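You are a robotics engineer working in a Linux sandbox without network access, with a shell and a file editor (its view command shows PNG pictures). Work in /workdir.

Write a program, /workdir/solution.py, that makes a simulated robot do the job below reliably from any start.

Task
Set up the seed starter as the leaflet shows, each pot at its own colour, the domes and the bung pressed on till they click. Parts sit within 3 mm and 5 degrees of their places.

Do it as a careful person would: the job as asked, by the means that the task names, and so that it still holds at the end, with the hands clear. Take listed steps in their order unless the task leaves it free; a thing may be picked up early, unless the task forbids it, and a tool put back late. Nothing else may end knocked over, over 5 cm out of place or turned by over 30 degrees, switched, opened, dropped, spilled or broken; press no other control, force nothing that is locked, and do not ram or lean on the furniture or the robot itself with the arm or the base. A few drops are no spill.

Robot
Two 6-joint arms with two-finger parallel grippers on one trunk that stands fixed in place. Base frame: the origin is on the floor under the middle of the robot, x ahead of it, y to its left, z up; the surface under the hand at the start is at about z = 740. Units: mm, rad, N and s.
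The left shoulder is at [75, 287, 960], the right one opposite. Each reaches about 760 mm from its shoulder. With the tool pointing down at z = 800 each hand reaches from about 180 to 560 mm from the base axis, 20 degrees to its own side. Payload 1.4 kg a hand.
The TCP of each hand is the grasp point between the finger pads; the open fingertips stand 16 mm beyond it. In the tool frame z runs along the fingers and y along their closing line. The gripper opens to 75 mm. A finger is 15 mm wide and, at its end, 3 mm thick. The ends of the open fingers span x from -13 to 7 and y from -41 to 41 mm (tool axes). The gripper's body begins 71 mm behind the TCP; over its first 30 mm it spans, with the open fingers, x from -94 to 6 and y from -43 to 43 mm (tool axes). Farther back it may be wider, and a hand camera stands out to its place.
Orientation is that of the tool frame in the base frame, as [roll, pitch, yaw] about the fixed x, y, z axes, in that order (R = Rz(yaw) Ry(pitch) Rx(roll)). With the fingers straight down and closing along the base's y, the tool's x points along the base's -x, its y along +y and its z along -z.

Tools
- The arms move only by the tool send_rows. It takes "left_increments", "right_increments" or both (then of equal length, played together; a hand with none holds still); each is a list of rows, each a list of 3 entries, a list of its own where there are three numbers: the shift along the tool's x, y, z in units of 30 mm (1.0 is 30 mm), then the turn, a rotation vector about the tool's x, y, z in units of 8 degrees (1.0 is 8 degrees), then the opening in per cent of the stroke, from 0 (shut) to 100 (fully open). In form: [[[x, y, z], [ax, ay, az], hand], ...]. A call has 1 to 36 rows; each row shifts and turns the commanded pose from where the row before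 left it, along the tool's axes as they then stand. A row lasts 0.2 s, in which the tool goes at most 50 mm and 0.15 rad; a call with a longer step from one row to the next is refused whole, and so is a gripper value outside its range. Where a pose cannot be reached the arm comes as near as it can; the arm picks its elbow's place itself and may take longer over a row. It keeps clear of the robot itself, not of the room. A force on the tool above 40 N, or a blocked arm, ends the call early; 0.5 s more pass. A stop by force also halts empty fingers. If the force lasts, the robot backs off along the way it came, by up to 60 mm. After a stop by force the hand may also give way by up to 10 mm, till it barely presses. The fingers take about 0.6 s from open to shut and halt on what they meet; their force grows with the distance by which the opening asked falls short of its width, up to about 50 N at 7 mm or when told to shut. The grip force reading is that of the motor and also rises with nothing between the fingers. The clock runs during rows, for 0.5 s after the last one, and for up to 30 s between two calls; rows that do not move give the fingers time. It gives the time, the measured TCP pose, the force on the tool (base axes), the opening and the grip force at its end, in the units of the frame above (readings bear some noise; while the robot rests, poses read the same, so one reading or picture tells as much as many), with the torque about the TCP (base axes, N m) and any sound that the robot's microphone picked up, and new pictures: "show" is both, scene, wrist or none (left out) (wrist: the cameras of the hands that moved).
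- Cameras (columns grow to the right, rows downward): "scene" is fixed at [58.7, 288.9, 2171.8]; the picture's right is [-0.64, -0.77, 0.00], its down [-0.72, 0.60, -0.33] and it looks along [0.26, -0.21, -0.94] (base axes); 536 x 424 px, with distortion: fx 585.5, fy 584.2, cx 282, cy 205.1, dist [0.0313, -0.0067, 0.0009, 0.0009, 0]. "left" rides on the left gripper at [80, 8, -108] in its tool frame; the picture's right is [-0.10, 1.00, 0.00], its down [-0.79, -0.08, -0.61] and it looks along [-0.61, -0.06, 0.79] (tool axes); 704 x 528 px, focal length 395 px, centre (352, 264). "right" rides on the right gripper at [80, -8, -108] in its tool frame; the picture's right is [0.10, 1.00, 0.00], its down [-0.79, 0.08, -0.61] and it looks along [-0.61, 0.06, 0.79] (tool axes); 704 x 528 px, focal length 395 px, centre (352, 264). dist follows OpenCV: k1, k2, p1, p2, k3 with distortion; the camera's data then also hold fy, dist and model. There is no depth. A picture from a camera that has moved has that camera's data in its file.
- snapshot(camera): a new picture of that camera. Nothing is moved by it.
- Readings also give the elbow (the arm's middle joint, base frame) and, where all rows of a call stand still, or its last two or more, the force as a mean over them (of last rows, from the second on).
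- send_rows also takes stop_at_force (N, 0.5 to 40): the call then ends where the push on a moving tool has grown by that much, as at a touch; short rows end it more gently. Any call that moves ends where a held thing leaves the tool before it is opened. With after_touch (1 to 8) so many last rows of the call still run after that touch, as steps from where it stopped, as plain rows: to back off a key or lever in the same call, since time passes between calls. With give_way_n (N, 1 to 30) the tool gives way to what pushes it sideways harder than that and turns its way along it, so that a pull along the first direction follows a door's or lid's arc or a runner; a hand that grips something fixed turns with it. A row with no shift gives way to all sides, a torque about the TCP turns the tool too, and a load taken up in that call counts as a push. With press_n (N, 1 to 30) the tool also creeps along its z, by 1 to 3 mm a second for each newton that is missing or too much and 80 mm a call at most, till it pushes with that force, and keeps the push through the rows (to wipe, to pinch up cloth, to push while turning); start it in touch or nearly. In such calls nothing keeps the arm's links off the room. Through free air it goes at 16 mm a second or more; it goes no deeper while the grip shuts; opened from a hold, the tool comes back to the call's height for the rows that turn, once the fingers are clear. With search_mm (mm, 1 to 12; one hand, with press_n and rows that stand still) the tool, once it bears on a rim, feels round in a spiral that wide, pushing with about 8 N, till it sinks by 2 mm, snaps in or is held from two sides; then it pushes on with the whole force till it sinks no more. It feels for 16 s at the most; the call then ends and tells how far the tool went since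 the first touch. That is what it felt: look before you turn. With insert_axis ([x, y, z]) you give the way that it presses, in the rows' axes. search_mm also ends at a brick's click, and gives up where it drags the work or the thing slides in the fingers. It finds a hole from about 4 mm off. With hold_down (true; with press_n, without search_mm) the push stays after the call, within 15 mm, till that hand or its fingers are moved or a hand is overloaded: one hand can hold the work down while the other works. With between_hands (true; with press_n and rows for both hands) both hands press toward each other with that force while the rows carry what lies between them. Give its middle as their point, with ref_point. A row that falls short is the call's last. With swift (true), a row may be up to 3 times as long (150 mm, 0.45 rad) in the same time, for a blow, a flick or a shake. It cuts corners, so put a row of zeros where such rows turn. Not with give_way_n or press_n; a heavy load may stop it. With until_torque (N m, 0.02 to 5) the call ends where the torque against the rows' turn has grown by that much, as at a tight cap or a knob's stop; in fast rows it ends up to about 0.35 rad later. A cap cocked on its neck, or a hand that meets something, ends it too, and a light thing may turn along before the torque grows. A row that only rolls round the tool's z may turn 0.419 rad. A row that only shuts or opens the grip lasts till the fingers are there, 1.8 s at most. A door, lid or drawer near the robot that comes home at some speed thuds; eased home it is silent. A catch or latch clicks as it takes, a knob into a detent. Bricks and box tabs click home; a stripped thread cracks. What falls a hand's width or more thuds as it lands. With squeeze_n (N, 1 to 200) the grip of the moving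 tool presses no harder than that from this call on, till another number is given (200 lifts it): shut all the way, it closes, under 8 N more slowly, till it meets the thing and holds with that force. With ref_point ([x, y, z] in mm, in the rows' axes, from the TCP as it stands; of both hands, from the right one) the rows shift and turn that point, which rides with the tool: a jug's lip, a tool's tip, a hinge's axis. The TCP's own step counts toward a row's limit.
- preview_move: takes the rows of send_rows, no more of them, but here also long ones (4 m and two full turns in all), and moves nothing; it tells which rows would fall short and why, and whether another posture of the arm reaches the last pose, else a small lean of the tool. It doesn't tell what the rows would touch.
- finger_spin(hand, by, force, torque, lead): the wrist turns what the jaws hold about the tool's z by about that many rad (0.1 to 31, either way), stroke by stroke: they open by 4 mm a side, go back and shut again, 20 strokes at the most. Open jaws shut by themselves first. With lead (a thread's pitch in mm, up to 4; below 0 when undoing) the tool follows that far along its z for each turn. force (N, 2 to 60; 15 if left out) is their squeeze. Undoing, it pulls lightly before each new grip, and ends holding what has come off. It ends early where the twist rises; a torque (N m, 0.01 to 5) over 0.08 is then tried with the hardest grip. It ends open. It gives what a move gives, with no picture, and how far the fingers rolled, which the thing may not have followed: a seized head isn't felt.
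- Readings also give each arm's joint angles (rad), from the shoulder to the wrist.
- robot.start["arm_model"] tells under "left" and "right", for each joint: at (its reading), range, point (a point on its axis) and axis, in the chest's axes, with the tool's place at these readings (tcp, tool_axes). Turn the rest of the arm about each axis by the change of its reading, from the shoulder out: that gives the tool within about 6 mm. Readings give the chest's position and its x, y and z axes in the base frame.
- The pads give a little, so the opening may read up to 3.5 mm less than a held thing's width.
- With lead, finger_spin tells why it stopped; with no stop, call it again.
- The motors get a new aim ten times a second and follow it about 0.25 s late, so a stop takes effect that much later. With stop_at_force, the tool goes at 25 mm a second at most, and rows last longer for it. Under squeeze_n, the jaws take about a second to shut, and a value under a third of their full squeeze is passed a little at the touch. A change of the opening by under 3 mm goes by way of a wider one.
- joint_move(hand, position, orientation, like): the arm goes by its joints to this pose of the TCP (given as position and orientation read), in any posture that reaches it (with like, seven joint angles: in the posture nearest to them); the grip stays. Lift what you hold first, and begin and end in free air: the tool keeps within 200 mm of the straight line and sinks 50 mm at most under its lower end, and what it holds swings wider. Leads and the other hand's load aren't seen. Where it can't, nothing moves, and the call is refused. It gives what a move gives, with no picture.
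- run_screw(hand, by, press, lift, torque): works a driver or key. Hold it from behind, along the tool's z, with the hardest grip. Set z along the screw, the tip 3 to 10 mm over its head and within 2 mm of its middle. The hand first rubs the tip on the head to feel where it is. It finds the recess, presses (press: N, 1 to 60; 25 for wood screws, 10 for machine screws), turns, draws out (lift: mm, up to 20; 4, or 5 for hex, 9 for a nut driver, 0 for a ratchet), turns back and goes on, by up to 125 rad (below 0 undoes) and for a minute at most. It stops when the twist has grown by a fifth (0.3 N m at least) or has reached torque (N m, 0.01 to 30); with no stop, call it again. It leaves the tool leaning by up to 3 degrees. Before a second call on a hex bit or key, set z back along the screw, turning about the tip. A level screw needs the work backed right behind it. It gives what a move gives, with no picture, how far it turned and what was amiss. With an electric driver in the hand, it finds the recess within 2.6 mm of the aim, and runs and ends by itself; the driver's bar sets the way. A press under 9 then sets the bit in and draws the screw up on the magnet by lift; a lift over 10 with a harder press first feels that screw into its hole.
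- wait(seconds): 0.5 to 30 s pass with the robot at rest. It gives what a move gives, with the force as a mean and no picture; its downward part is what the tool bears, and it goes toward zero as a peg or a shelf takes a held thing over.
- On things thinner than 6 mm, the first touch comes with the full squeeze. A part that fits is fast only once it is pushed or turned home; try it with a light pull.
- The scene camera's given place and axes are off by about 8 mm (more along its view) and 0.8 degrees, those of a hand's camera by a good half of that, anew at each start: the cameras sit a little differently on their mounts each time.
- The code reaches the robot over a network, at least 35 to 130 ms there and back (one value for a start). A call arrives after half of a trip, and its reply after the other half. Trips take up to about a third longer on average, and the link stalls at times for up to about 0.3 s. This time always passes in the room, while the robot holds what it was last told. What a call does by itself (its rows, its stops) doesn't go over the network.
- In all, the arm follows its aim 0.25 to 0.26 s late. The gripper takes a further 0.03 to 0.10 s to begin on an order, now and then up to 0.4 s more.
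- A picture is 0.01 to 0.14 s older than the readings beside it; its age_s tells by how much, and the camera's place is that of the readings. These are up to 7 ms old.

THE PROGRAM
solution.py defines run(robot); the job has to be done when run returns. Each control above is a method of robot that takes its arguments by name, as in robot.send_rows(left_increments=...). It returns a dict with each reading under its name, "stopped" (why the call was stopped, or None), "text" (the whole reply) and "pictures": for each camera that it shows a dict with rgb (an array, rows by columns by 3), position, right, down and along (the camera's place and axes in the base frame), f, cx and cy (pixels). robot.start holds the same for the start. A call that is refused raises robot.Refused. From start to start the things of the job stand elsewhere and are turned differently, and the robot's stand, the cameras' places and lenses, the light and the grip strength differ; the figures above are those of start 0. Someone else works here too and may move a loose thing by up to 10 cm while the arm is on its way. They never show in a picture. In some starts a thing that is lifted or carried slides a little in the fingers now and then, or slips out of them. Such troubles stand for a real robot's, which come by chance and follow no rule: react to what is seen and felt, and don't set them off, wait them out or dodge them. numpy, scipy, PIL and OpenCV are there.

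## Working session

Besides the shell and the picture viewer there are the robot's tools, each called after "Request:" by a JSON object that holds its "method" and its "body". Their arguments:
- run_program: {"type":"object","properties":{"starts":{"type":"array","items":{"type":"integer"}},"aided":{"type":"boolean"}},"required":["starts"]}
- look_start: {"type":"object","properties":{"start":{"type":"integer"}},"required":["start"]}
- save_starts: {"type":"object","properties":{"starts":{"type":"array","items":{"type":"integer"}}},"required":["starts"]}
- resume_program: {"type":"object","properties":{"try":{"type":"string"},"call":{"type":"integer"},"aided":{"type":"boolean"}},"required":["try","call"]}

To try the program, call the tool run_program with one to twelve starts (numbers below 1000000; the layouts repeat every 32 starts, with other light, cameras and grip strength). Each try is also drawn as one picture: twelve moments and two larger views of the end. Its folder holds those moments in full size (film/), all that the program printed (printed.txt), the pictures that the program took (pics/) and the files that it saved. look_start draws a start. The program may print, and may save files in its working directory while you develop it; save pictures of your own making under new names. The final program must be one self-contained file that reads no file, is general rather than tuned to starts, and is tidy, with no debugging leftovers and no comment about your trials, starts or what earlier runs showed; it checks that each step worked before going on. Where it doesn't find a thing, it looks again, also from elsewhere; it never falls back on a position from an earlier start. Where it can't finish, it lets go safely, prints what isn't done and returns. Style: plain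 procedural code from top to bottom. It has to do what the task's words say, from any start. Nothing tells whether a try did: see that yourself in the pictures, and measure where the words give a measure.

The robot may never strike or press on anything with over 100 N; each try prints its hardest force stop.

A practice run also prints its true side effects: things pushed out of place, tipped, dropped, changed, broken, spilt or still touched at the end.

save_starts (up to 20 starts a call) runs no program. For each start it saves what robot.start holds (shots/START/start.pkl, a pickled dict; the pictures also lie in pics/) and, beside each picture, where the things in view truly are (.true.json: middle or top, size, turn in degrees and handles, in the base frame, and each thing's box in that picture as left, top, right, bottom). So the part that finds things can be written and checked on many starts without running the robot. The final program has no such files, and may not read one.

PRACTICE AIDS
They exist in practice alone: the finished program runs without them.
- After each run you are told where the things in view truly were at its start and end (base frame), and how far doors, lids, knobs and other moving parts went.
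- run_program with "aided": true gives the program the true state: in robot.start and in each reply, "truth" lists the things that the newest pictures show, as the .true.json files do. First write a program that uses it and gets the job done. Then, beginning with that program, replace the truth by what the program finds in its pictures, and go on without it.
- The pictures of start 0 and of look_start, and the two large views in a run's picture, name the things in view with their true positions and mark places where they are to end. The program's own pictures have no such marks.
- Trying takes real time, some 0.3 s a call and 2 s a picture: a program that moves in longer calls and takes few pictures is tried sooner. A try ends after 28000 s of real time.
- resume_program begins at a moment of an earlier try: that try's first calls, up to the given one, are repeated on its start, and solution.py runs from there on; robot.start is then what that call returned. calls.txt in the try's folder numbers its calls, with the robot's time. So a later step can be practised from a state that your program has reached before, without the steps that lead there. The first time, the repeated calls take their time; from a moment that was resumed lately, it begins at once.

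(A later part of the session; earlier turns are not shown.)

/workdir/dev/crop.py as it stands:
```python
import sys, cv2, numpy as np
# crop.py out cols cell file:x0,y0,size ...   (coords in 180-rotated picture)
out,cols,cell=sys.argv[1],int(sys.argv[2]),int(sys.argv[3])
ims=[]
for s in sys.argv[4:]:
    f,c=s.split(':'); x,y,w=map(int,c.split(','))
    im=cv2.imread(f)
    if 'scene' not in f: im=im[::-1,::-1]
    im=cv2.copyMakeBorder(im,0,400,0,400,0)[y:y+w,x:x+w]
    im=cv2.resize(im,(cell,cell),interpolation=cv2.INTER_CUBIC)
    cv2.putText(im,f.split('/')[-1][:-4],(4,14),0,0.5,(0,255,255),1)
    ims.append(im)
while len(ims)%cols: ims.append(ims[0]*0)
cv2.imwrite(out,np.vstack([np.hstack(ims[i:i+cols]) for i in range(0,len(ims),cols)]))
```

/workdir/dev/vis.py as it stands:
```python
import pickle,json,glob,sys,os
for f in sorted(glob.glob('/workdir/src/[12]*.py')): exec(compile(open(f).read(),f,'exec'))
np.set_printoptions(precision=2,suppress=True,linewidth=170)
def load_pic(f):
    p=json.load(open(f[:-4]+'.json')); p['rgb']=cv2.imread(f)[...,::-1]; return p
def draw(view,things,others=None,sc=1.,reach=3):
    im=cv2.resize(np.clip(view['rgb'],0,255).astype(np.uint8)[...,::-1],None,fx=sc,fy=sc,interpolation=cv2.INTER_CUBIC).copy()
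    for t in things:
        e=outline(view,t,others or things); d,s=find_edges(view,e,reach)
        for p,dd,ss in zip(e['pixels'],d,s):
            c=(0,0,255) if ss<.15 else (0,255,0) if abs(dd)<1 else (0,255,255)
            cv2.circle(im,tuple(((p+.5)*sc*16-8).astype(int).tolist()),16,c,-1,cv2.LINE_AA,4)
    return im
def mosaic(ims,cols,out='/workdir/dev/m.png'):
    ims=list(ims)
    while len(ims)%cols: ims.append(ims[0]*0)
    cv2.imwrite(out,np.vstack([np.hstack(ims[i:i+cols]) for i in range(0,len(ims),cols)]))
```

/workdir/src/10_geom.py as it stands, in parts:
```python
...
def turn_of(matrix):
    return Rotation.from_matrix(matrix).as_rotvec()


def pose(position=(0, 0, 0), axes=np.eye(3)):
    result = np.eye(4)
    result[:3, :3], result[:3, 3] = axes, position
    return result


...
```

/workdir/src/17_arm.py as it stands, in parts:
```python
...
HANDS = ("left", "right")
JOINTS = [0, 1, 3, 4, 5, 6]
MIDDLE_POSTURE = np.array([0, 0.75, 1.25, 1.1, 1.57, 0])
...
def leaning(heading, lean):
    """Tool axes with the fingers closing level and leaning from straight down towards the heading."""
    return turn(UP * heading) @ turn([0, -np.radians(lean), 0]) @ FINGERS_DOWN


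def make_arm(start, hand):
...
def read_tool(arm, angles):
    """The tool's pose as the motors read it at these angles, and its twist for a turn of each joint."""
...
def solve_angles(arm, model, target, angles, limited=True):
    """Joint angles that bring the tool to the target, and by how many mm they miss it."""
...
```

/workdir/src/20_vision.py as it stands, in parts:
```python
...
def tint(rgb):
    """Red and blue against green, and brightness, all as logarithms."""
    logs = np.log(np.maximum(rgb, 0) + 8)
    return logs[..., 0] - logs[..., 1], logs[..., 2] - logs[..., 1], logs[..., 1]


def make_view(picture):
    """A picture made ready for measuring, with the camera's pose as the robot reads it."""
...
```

```bash
cd /workdir; ls runs; cat > dev/a2.py <<'EOF'
exec(open('/workdir/dev/vis.py').read())
np.set_printoptions(precision=1,suppress=True,linewidth=200)
for f in sorted(glob.glob('runs/01[234]*/rec.pkl')):
    R=pickle.load(open(f,'rb')); print(f)
    for name in HANDS:
        for rad in (400,500,580,670):
            r=[x for x in R if x[0]==name and x[1]==rad]
            s=np.array([x[3] for x in r]); l=np.array([x[5] for x in r])*1e3
            print(name[0],rad,' '.join(f"[{l[s[:,j]<0,j].mean():5.1f}±{l[s[:,j]<0,j].std():3.1f} {l[s[:,j]>0,j].mean():5.1f}±{l[s[:,j]>0,j].std():3.1f}]" for j in range(6)),r[0][7])
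    for n in (1,3,6):
        r=[x for x in R if x[2]==n]; print(n,np.mean([x[3]*x[5] for x in r],0)*1e3,np.std([x[3]*x[5] for x in r],0)*1e3)
    print('fast',np.mean([-x[3]*x[6] for x in R],0)*1e3)
EOF
python3 dev/a2.py
```

```text
002_start1
004_start0
005_start5
006_start5
007_start5
008_start5
009_start5
010_start5
011_start5
012_start5
012_start6
012_start7
runs/012_start5/rec.pkl
l 400 [ -6.1±2.4   4.3±0.7] [-18.1±2.8  12.4±1.6] [ -8.8±3.0  11.5±2.5] [-15.6±4.3   7.1±1.5] [-11.9±3.0   9.0±2.1] [ -7.1±1.6   6.4±1.7] [380.5 308.7  64. ]
l 500 [ -4.3±1.0   4.6±1.2] [-21.9±2.9  16.4±5.0] [ -9.5±2.9   7.4±4.5] [-10.3±2.0   9.2±3.6] [-10.4±4.2   8.5±1.7] [ -7.4±1.8   8.0±0.9] [481.  318.3  66.3]
l 580 [ -3.6±0.8   6.5±1.3] [-21.8±5.1  16.3±6.3] [ -4.3±8.6   2.8±10.7] [ -4.9±6.2   3.7±7.0] [-11.1±1.8  10.7±1.2] [ -6.6±1.0   9.1±2.1] [559.7 340.5  91.3]
l 670 [ -3.4±1.3   6.6±0.7] [-21.5±7.2  19.2±3.2] [-14.5±8.0   3.8±9.8] [-11.5±11.7  10.0±7.5] [-13.2±4.1   9.7±1.5] [ -6.0±1.6   7.9±0.7] [653.4 419.  168.3]
r 400 [ -5.8±2.1   4.8±1.9] [-17.0±0.6  12.6±2.0] [ -9.4±2.4   7.1±1.9] [ -7.9±1.0  10.6±2.1] [-10.3±3.3   6.8±2.2] [ -7.2±3.9   5.7±3.3] [382.7 309.5  64.5]
r 500 [ -6.6±1.5   6.2±2.2] [-20.0±3.1  15.5±1.1] [ -6.3±4.9   3.8±4.7] [ -5.2±3.1   8.2±3.2] [ -9.7±0.0   9.2±1.8] [ -4.6±1.0   4.5±2.7] [481.6 316.9  64.9]
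r 580 [ -7.2±1.2   7.4±1.6] [-23.1±4.0  15.8±6.9] [  3.0±10.9  -0.3±8.8] [ -5.1±6.9   1.1±4.3] [ -7.9±1.3   8.0±1.8] [ -8.2±2.3   5.7±1.3] [561.6 343.3  94.7]
r 670 [ -7.1±1.0   6.3±1.5] [-19.4±4.0  17.5±7.6] [-14.2±13.2   2.7±7.9] [  0.2±2.1   8.9±11.9] [ -7.5±2.0   7.3±1.6] [ -6.3±2.0   5.2±2.6] [655.5 421.8 171.3]
1 [ 6.2 19.9  7.   7.   9.2  5.9] [2.1 4.9 9.8 8.1 3.1 2.1]
3 [ 5.2 17.9  7.4  8.9  9.8  7.2] [1.9 6.3 8.6 7.4 2.7 2.2]
6 [ 5.2 15.6  3.7  7.   9.2  6.8] [1.6 4.3 7.3 5.1 2.8 3. ]
fast [ 5.4 18.1  6.2  7.8  8.6  6. ]
runs/012_start6/rec.pkl
l 400 [ -3.3±1.6   4.9±1.0] [-14.8±4.6  11.6±4.6] [ -9.6±4.4   9.8±5.3] [-13.8±2.9   6.9±3.1] [ -8.0±3.2  10.9±3.5] [ -7.0±3.2   6.7±1.8] [381.4 309.4  64.4]
l 500 [ -5.3±2.3   2.9±1.8] [-21.2±6.4  14.6±5.0] [ -8.8±3.7   5.3±7.6] [-10.4±1.8   5.0±5.8] [ -7.5±2.5   9.2±1.9] [ -7.4±3.6   6.7±2.3] [479.2 316.2  64.2]
l 580 [ -6.5±1.8   4.9±2.2] [-18.1±5.8  19.4±3.4] [-17.3±5.4  -7.2±9.6] [ -3.1±8.3   9.9±2.4] [-11.0±2.3   7.2±3.0] [ -6.9±3.4   5.7±1.1] [559.4 342.4  93.3]
l 670 [ -6.5±1.7   4.8±2.1] [-15.9±7.6  17.0±14.3] [-17.2±16.6   6.4±28.4] [ -3.0±8.9   0.9±18.7] [-11.5±2.2   7.1±3.8] [ -5.5±1.5   6.7±0.1] [653.  418.9 167.9]
r 400 [ -2.5±2.5   4.2±3.7] [-20.3±2.9  10.3±5.5] [-10.0±3.8  11.9±4.1] [ -9.7±2.0   8.5±2.4] [ -8.3±1.3   9.6±3.2] [ -8.4±2.9   8.0±2.3] [382.8 310.2  64.9]
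r 500 [ -3.1±1.9   5.6±1.5] [-19.3±5.8   8.7±5.2] [  7.5±8.2   8.4±12.5] [-14.2±10.0   7.6±4.7] [ -8.9±0.0  12.7±3.1] [ -8.2±2.3   7.9±2.1] [479.3 316.7  64.7]
r 580 [ -4.9±2.1   3.8±2.3] [-17.4±5.1  25.1±13.7] [-18.6±20.9  -4.5±26.2] [ -6.4±10.9  16.2±14.5] [ -8.2±2.8  10.9±2.6] [-10.4±3.2   6.2±1.7] [558.8 340.4  92. ]
r 670 [ -3.7±1.0   7.1±1.2] [-16.5±7.2  11.5±7.8] [  4.9±21.8  -6.4±8.5] [ -0.6±7.5   0.5±14.6] [ -7.9±1.0  12.8±2.3] [ -7.7±2.4   6.7±1.1] [653.  419.7 168.8]
1 [ 4.7 18.4 11.7  7.9  9.8  6.8] [ 2.4 10.7 19.7 12.5  3.1  2.7]
3 [ 5.3 15.1  3.7  7.5  8.9  8.2] [ 3.   6.5 14.9  9.7  4.   2.5]
6 [ 4.5 14.6  2.7  6.4  9.6  6.6] [ 1.5  5.2 11.4  6.8  3.   2.1]
fast [ 5.2 18.3  3.1  7.2  9.2  6.3]
runs/012_start7/rec.pkl
l 400 [ -2.7±0.5   4.4±1.7] [-17.8±3.5  11.4±5.9] [ -8.3±4.8   4.2±3.5] [ -9.8±1.7   7.8±3.0] [-11.7±3.3  11.1±2.5] [ -6.0±0.9   4.6±1.9] [384.3 308.8  64. ]
l 500 [ -2.8±2.0   6.1±1.8] [-25.9±4.9  12.9±2.9] [ -6.3±2.5   9.3±4.7] [-10.9±4.3   3.3±2.5] [-10.7±2.0  11.3±2.7] [ -7.3±1.3   7.5±3.3] [481.5 315.8  63.7]
l 580 [ -3.4±0.8   8.3±1.2] [-20.1±8.9   9.5±12.0] [-14.1±20.8  13.2±15.9] [ -8.7±14.0   7.7±10.5] [-10.8±2.4   9.4±1.2] [ -5.5±1.0   7.8±1.1] [557.8 339.9  90.8]
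l 670 [ -5.1±2.3   5.8±2.6] [-19.0±1.3  25.0±9.5] [-13.0±9.7  -9.8±10.2] [  0.8±5.4   9.4±7.4] [-12.3±3.1  10.2±2.7] [ -6.1±2.6   7.8±5.8] [650.4 416.5 165.4]
r 400 [ -4.2±2.4   2.3±2.1] [-13.5±1.2  12.8±2.6] [-11.1±5.0   5.6±4.7] [ -9.0±3.2   9.8±4.6] [-11.1±2.8   7.2±3.0] [ -6.3±1.8   5.6±2.5] [384.4 309.9  64.7]
r 500 [ -5.5±1.6   4.8±2.2] [-21.1±3.3  14.4±6.9] [ -8.6±6.3   9.9±7.0] [-11.6±6.3   3.8±3.6] [ -3.3±0.0   8.9±2.1] [ -5.9±2.2   7.9±2.8] [482.4 316.8  64.7]
r 580 [ -4.2±1.4   7.5±2.2] [-21.8±4.9  13.1±3.9] [ -1.7±5.6   8.6±13.4] [-10.7±4.4   5.8±7.7] [-12.2±1.7   9.2±2.2] [ -6.1±1.2   5.9±2.5] [561.9 343.1  94.4]
r 670 [ -7.4±2.2   5.8±1.7] [-19.9±4.2  17.7±13.7] [ -2.8±19.7  -7.6±18.1] [ -1.8±13.3   9.4±8.1] [ -9.3±2.3   5.4±1.6] [ -7.7±1.3   7.1±2.0] [654.6 420.2 169.5]
1 [ 5.9 20.   5.5  8.8  9.6  5.8] [ 2.5  9.5 15.7  9.8  2.7  2.4]
3 [ 4.1 15.8  8.5  7.3 10.1  7.1] [ 2.3  6.6 11.5  6.4  3.5  2.6]
6 [ 3.9 14.8  3.5  5.5  9.6  6.8] [2.  6.3 9.5 6.2 3.  2.4]
fast [ 5.  17.7  5.9  6.1  8.8  6.5]
```

```bash
cd /workdir; cat > dev/a3.py <<'EOF'
exec(open('/workdir/dev/vis.py').read())
np.set_printoptions(precision=1,suppress=True,linewidth=200)
st=pickle.load(open('shots/5/start.pkl','rb'))
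rows=[]
for f in sorted(glob.glob('runs/012*/rec.pkl')):
    for x in pickle.load(open(f,'rb')):
        name,rad,n,s,dq,lag,la,lev=x
        arm=make_arm(st,name); ln={400:25,500:25,580:32,670:52}[rad]
        T=pose(arm["points"][0] * [1, 1, 0] + [rad,0, 915], leaning(0, ln)); q=solve_angles(arm,read_tool,T,MIDDLE_POSTURE)[0]
        rows.append((rad,n,s,lag,read_tool(arm,q)[1],lev,q))
# fit lag = s*w + b*lever in Cartesian space
def design(r):
    rad,n,s,lag,J,lev,q=r
    D=np.zeros((6,10)); D[:,:6]=np.diag(s); D[1,6]=s[1]*(lev[0]-500)/500; D[1,7]=lev[0]/500; D[2,8]=lev[1]/500; D[3,9]=1
    W=np.diag([1,1,1,200,200,200])@J
    return W@D,W@lag
for ns in ((1,),(3,),(6,),(1,3,6)):
    A,b=map(np.concatenate,zip(*[design(r) for r in rows if r[1] in ns])); p=np.linalg.lstsq(A,b,rcond=None)[0]; print(ns,p*1e3)
    for rad in (400,500,580,670):
        e=np.array([(lambda D,y:y-D@p)(*design(r)) for r in rows if r[1] in ns and r[0]==rad]); print('  ',rad,e.std(0),abs(e).max(0), [r[6] for r in rows if r[0]==rad][0])
L=pickle.load(open('runs/008_start5/log.pkl','rb')); arm=make_arm(st,'right')
E=[]
for n,k,r in L:
    T=read_tool(arm,np.array(r['right_joint angles'])[JOINTS])[0]
    R=Rotation.from_euler('xyz',r['right_orientation']).as_matrix()
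    E.append(np.r_[r['right_position']-T[:3,3],1e3*turn_of(R@T[:3,:3].T)])
print(np.mean(E,0),np.std(E,0).round(2).tolist())
EOF
python3 dev/a3.py
```

```text
(1,) [ 6.1 19.6  7.3  7.3  8.9  6.1  8.3 -1.7 -1.9 -0.4]
   400 [1.1 0.8 1.7 0.6 0.9 0.4] [2.8 2.1 4.1 1.2 1.8 0.8] [-0.   0.3  1.8  0.6  1.6  0. ]
   500 [1.3 1.2 1.9 0.5 1.2 0.4] [3.5 3.2 4.9 1.2 2.6 0.9] [-0.   0.7  1.2  0.8  1.6  0. ]
   580 [1.3 1.2 3.1 0.4 1.5 0.4] [2.4 2.5 5.8 1.2 2.9 1. ] [-0.   1.   0.7  0.9  1.6  0. ]
   670 [1.5 1.2 4.6 0.5 2.  0.6] [ 4.2  2.3 14.9  1.2  5.9  1.5] [-0.   1.1  0.6  0.5  1.6  0. ]
(3,) [ 5.  17.4  7.6  7.5  9.3  7.3 14.5 -3.1 -1.1 -1.6]
   400 [1.1 1.  1.  0.5 0.7 0.4] [2.  2.8 2.1 1.2 1.3 0.9] [-0.   0.3  1.8  0.6  1.6  0. ]
   500 [0.9 1.  0.8 0.5 0.6 0.5] [1.9 2.6 2.5 0.9 1.1 1.4] [-0.   0.7  1.2  0.8  1.6  0. ]
   580 [1.2 1.  1.9 0.6 0.9 0.3] [2.3 2.  4.2 1.1 2.1 0.7] [-0.   1.   0.7  0.9  1.6  0. ]
   670 [1.3 1.3 2.  0.5 1.3 0.7] [2.8 2.3 4.3 0.9 3.3 1.3] [-0.   1.1  0.6  0.5  1.6  0. ]
(6,) [ 4.8 15.5  5.5  6.4  9.2  6.8  8.9 -1.6 -5.3  0.9]
   400 [1.1 0.5 1.1 0.5 0.9 0.6] [2.6 1.3 1.8 1.2 1.8 1.3] [-0.   0.3  1.8  0.6  1.6  0. ]
   500 [1.2 0.8 1.2 0.7 1.  0.5] [3.  2.  2.6 1.6 2.1 1.1] [-0.   0.7  1.2  0.8  1.6  0. ]
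   580 [1.4 1.  1.5 0.5 1.  0.5] [2.4 2.5 3.3 0.8 1.9 1. ] [-0.   1.   0.7  0.9  1.6  0. ]
   670 [1.  0.9 2.1 0.4 1.  0.4] [2.3 1.9 4.2 0.7 2.7 0.8] [-0.   1.1  0.6  0.5  1.6  0. ]
(1, 3, 6) [ 5.4 17.7  6.7  7.1  9.3  6.7 10.2 -2.  -2.6 -0.3]
   400 [1.2 0.9 1.3 0.5 1.  0.5] [3.3 2.9 3.5 1.2 2.1 1.3] [-0.   0.3  1.8  0.6  1.6  0. ]
   500 [1.3 1.  1.9 0.6 1.2 0.5] [3.8 2.9 5.7 1.6 3.  1.6] [-0.   0.7  1.2  0.8  1.6  0. ]
   580 [1.3 1.2 2.5 0.5 1.3 0.4] [2.7 2.9 6.2 1.1 3.1 1.2] [-0.   1.   0.7  0.9  1.6  0. ]
   670 [1.3 1.3 3.6 0.5 1.6 0.6] [ 4.2  2.8 14.2  1.3  5.7  1.5] [-0.   1.1  0.6  0.5  1.6  0. ]
[0.1 0.3 0.1 0.3 0.2 0.6] [0.27, 0.32, 0.37, 0.93, 1.07, 1.09]
```

```bash
cd /workdir; ls runs/011_start5/pics | head -30 | tr '\n' ' '; cat > dev/pix.py <<'EOF'
exec(open('/workdir/dev/vis.py').read())
# pix.py file x,y ... (rotated coords)
p=load_pic(sys.argv[1]); v=make_view(p); im=v['rgb'] if 'scene' in sys.argv[1] else v['rgb'][::-1,::-1]
print('cast',v['cast'],'light',v['light'])
for s in sys.argv[2:]:
    x,y=map(int,s.split(',')); c=im[y-1:y+2,x-1:x+2].mean((0,1)); r,b,l=tint(c); print(s,c.round(),'red %.2f blue %.2f light %.2f'%(r-v['cast'][0],b-v['cast'][1],l-v['light']))
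EOF
python3 dev/pix.py runs/011_start5/pics/011_right.png 350,385 330,380 372,380 335,345 300,370 390,350 318,420 350,410 200,450;  P=runs/011_start5/pics; python3 dev/crop.py dev/m.png 3 600 $P/011_right.png:290,300,140 $P/012_left.png:220,320,120 $P/018_right.png:290,300,140
```

```text
038_right.json 038_right.png 042_right.json 042_right.png 045_right.json 045_right.png 046_left.json 046_left.png 048_right.json 048_right.png 050_left.json 050_left.png 052_right.json 052_right.png 053_left.json 053_left.png 061_right.json 061_right.png Traceback (most recent call last):
  File "/workdir/dev/pix.py", line 3, in <module>
    p=load_pic(sys.argv[1]); v=make_view(p); im=v['rgb'] if 'scene' in sys.argv[1] else v['rgb'][::-1,::-1]
  File "<string>", line 5, in load_pic
FileNotFoundError: [Errno 2] No such file or directory: 'runs/011_start5/pics/011_right.json'
[ WARN:0@0.014] global loadsave.cpp:275 findDecoder imread_('runs/011_start5/pics/011_right.png'): can't open/read file: check file path/integrity
Traceback (most recent call last):
  File "/workdir/dev/crop.py", line 8, in <module>
    if 'scene' not in f: im=im[::-1,::-1]
                            ~~^^^^^^^^^^^
TypeError: 'NoneType' object is not subscriptable
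```

View /workdir/dev/m.png

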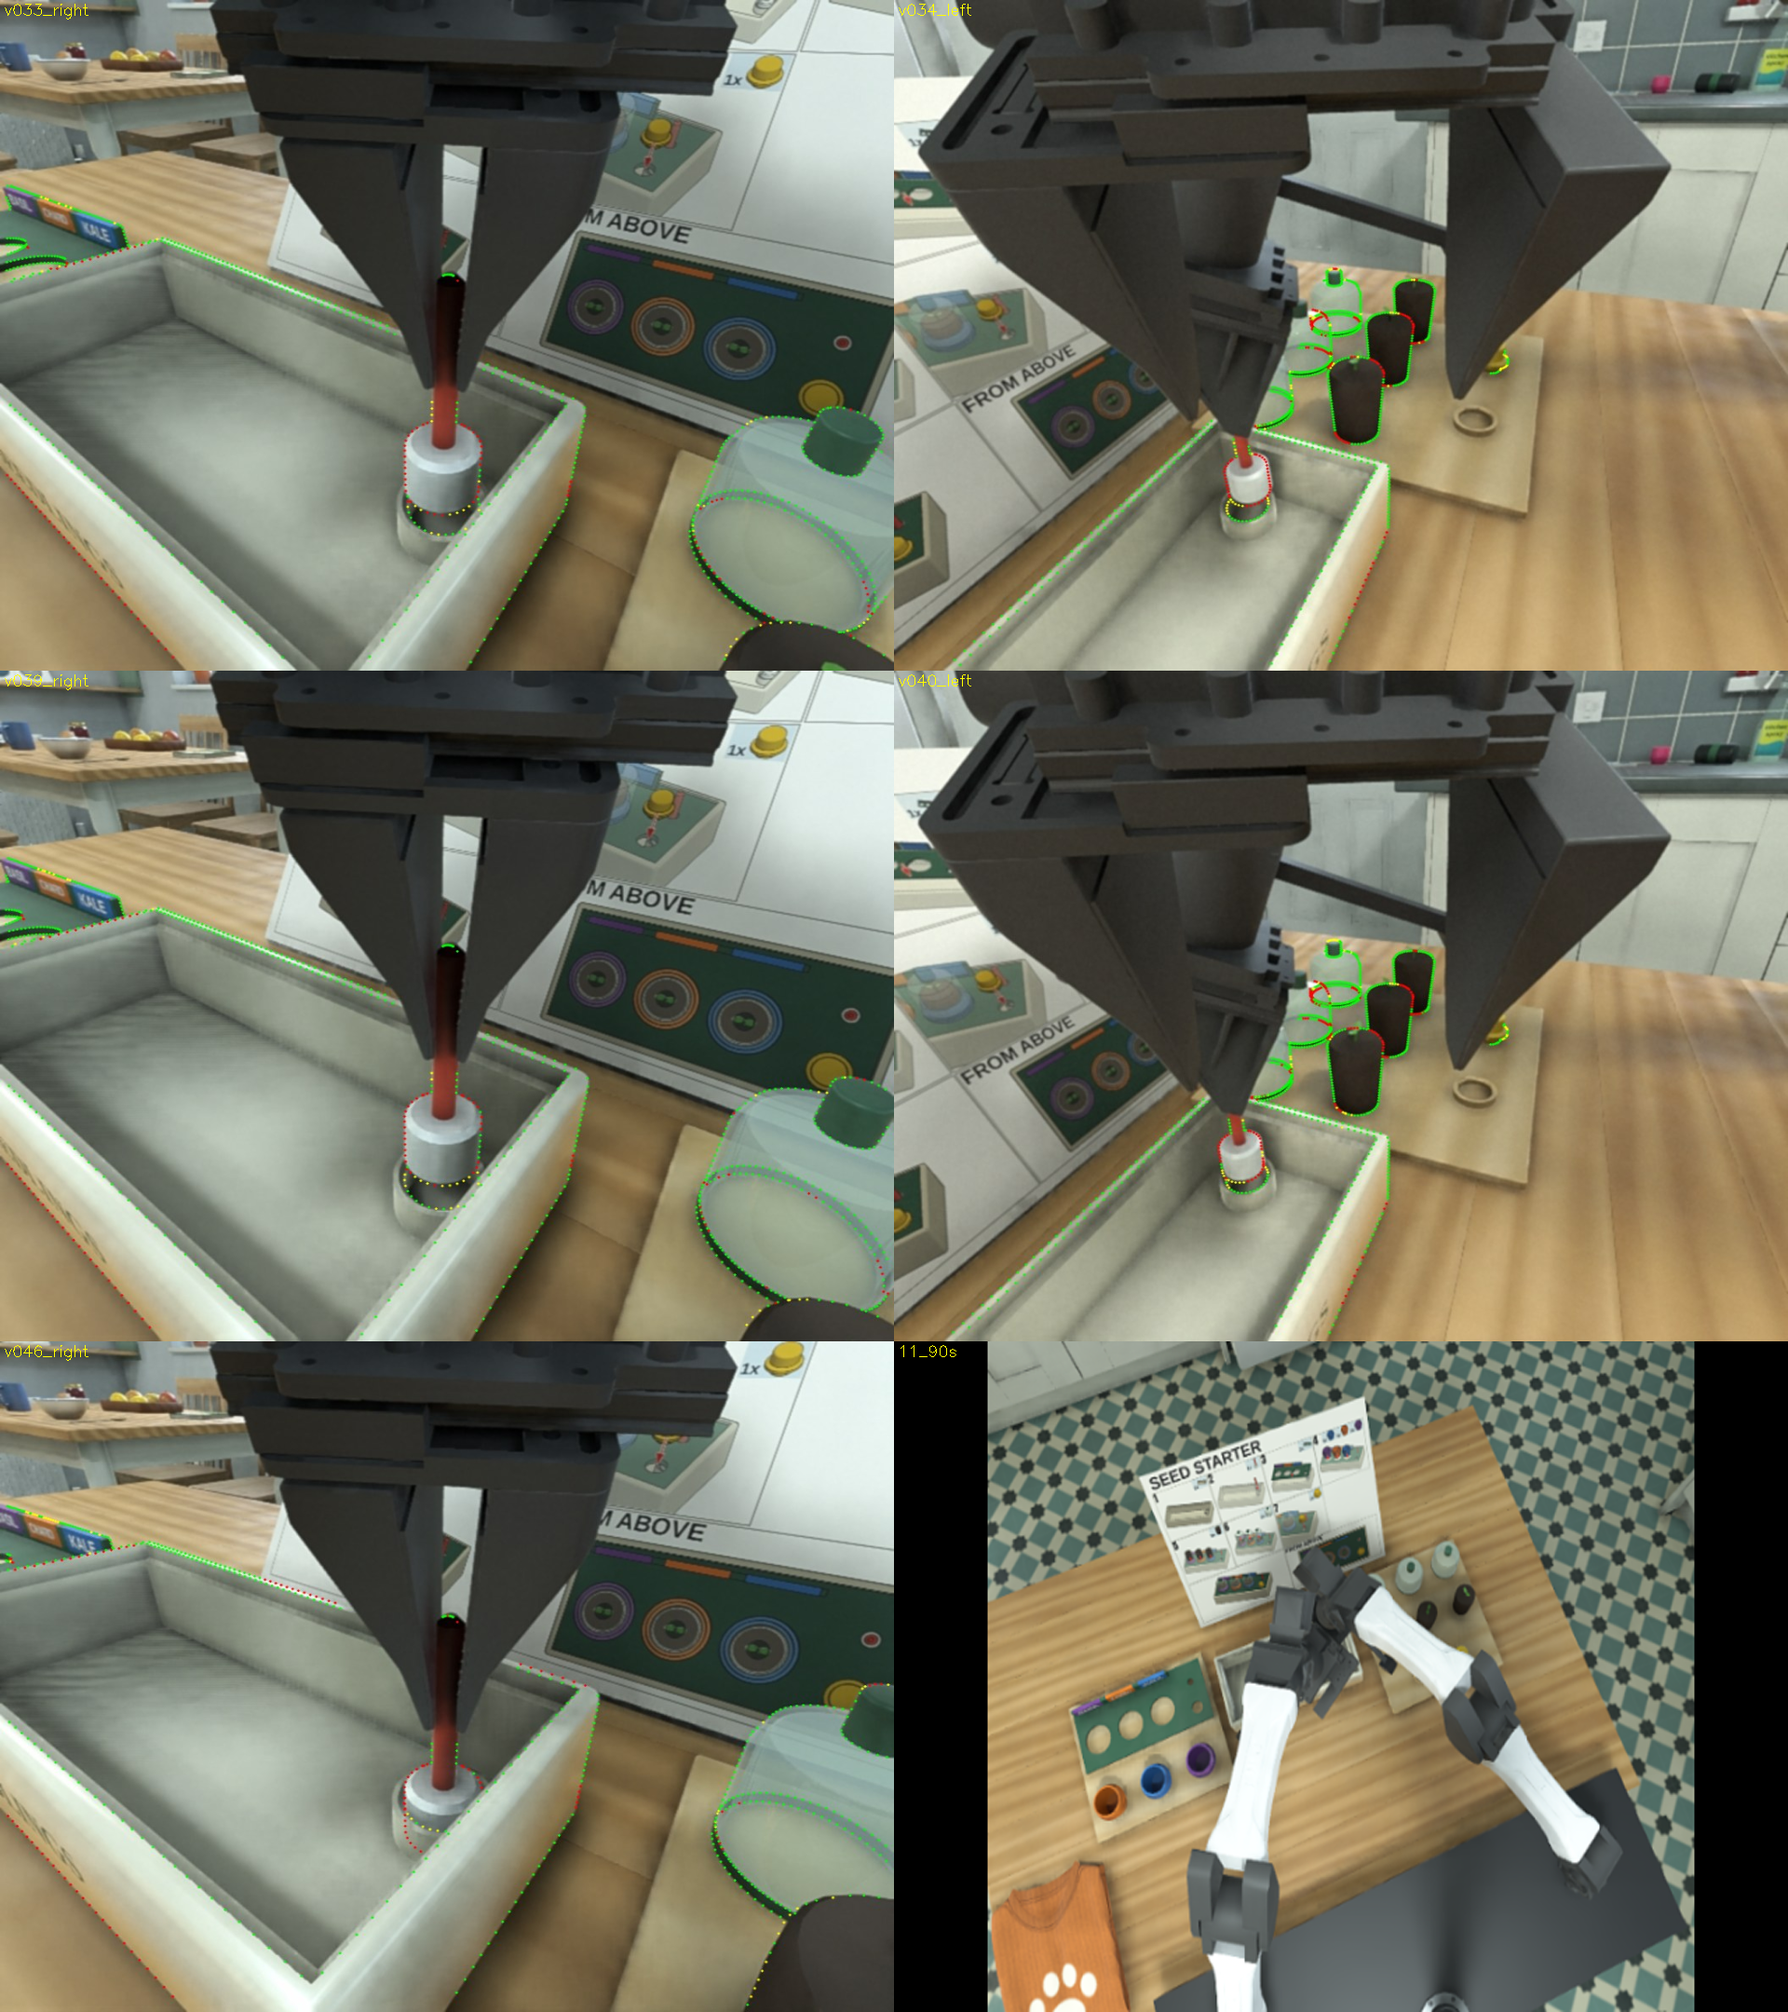

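```bash
cd /workdir; python3 dev/pix.py runs/011_start5/pics/052_right.png 350,385 330,380 372,380 335,345 300,370 390,350 318,420 350,410 200,450;  P=runs/011_start5/pics; python3 dev/crop.py dev/m.png 3 500 $P/052_right.png:290,300,140 $P/053_left.png:220,320,120 $P/061_right.png:290,300,140
```

```text
cast [-0.06  0.06] light 5.156634
350,385 [113. 123. 118.] red -0.02 blue -0.10 light -0.28
330,380 [158. 172. 167.] red -0.02 blue -0.09 light 0.04
372,380 [72. 77. 69.] red 0.00 blue -0.15 light -0.72
335,345 [140. 148. 146.] red 0.00 blue -0.07 light -0.11
300,370 [118. 125. 112.] red 0.00 blue -0.17 light -0.27
390,350 [73. 76. 65.] red 0.02 blue -0.20 light -0.73
318,420 [166. 175. 156.] red 0.01 blue -0.17 light 0.05
350,410 [65. 69. 62.] red 0.00 blue -0.15 light -0.81
200,450 [125. 133. 119.] red -0.00 blue -0.16 light -0.21
```

View /workdir/dev/m.png

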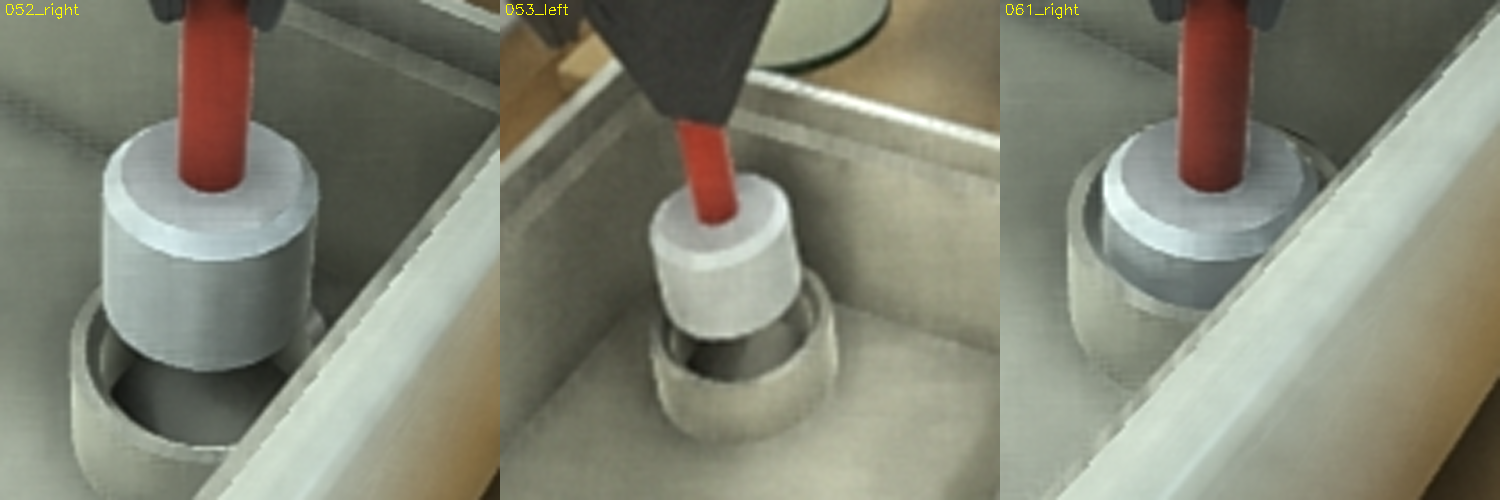

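```bash
cd /workdir; ls; ls src dev runs; wc -l src/* dev/*; cat dev/build.sh
```

```text
__pycache__
dev
pics
runs
shots
solution.py
src
start0
dev:
a1.py
a2.py
a3.py
build.sh
cal1.py
cal2.pkl
cal2.py
cal3.py
cams.pkl
col.py
crop.py
e1.py
e2.py
e3.py
e4.py
e5.py
e6.py
fing0.py
fing1.py
fing2.py
hooks.py
kin.py
lib0.py
m.png
m2.png
mos.py
mounts.pkl
ov.py
pix.py
scenes0.png
scenes1.png
scenes2.png
scenes3.png
shapes_p.py
sheet.py
t1.py
t2.py
t3.py
util.py
vis.py

runs:
002_start1
004_start0
005_start5
006_start5
007_start5
008_start5
009_start5
010_start5
011_start5
012_start5
012_start6
012_start7

src:
10_geom.py
12_parts.py
15_grip.py
17_arm.py
20_vision.py
25_world.py
30_motion.py
35_look.py
     166 src/10_geom.py
      55 src/12_parts.py
      33 src/15_grip.py
      65 src/17_arm.py
     138 src/20_vision.py
     266 src/25_world.py
      62 src/30_motion.py
      58 src/35_look.py
       5 dev/a1.py
      12 dev/a2.py
      27 dev/a3.py
       5 dev/build.sh
      45 dev/cal1.py
     183 dev/cal2.pkl
      52 dev/cal2.py
      23 dev/cal3.py
       7 dev/cams.pkl
      15 dev/col.py
      14 dev/crop.py
      17 dev/e1.py
      18 dev/e2.py
      13 dev/e3.py
      39 dev/e4.py
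      18 dev/e5.py
      16 dev/e6.py
      21 dev/fing0.py
      19 dev/fing1.py
      63 dev/fing2.py
      66 dev/hooks.py
      32 dev/kin.py
      32 dev/lib0.py
    4500 dev/m.png
   16159 dev/m2.png
      12 dev/mos.py
      13 dev/mounts.pkl
      21 dev/ov.py
       6 dev/pix.py
   10131 dev/scenes0.png
    9739 dev/scenes1.png
   10308 dev/scenes2.png
    6132 dev/scenes3.png
      23 dev/shapes_p.py
      10 dev/sheet.py
      21 dev/t1.py
      21 dev/t2.py
      23 dev/t3.py
      20 dev/util.py
      17 dev/vis.py
   58741 total
#!/bin/bash
# build.sh [dev main files...]
cd /workdir
if [ $# -gt 0 ]; then cat src/*.py dev/hooks.py "$@" > solution.py; else cat src/*.py > solution.py; fi
python3 -m py_compile solution.py && wc -l solution.py
```

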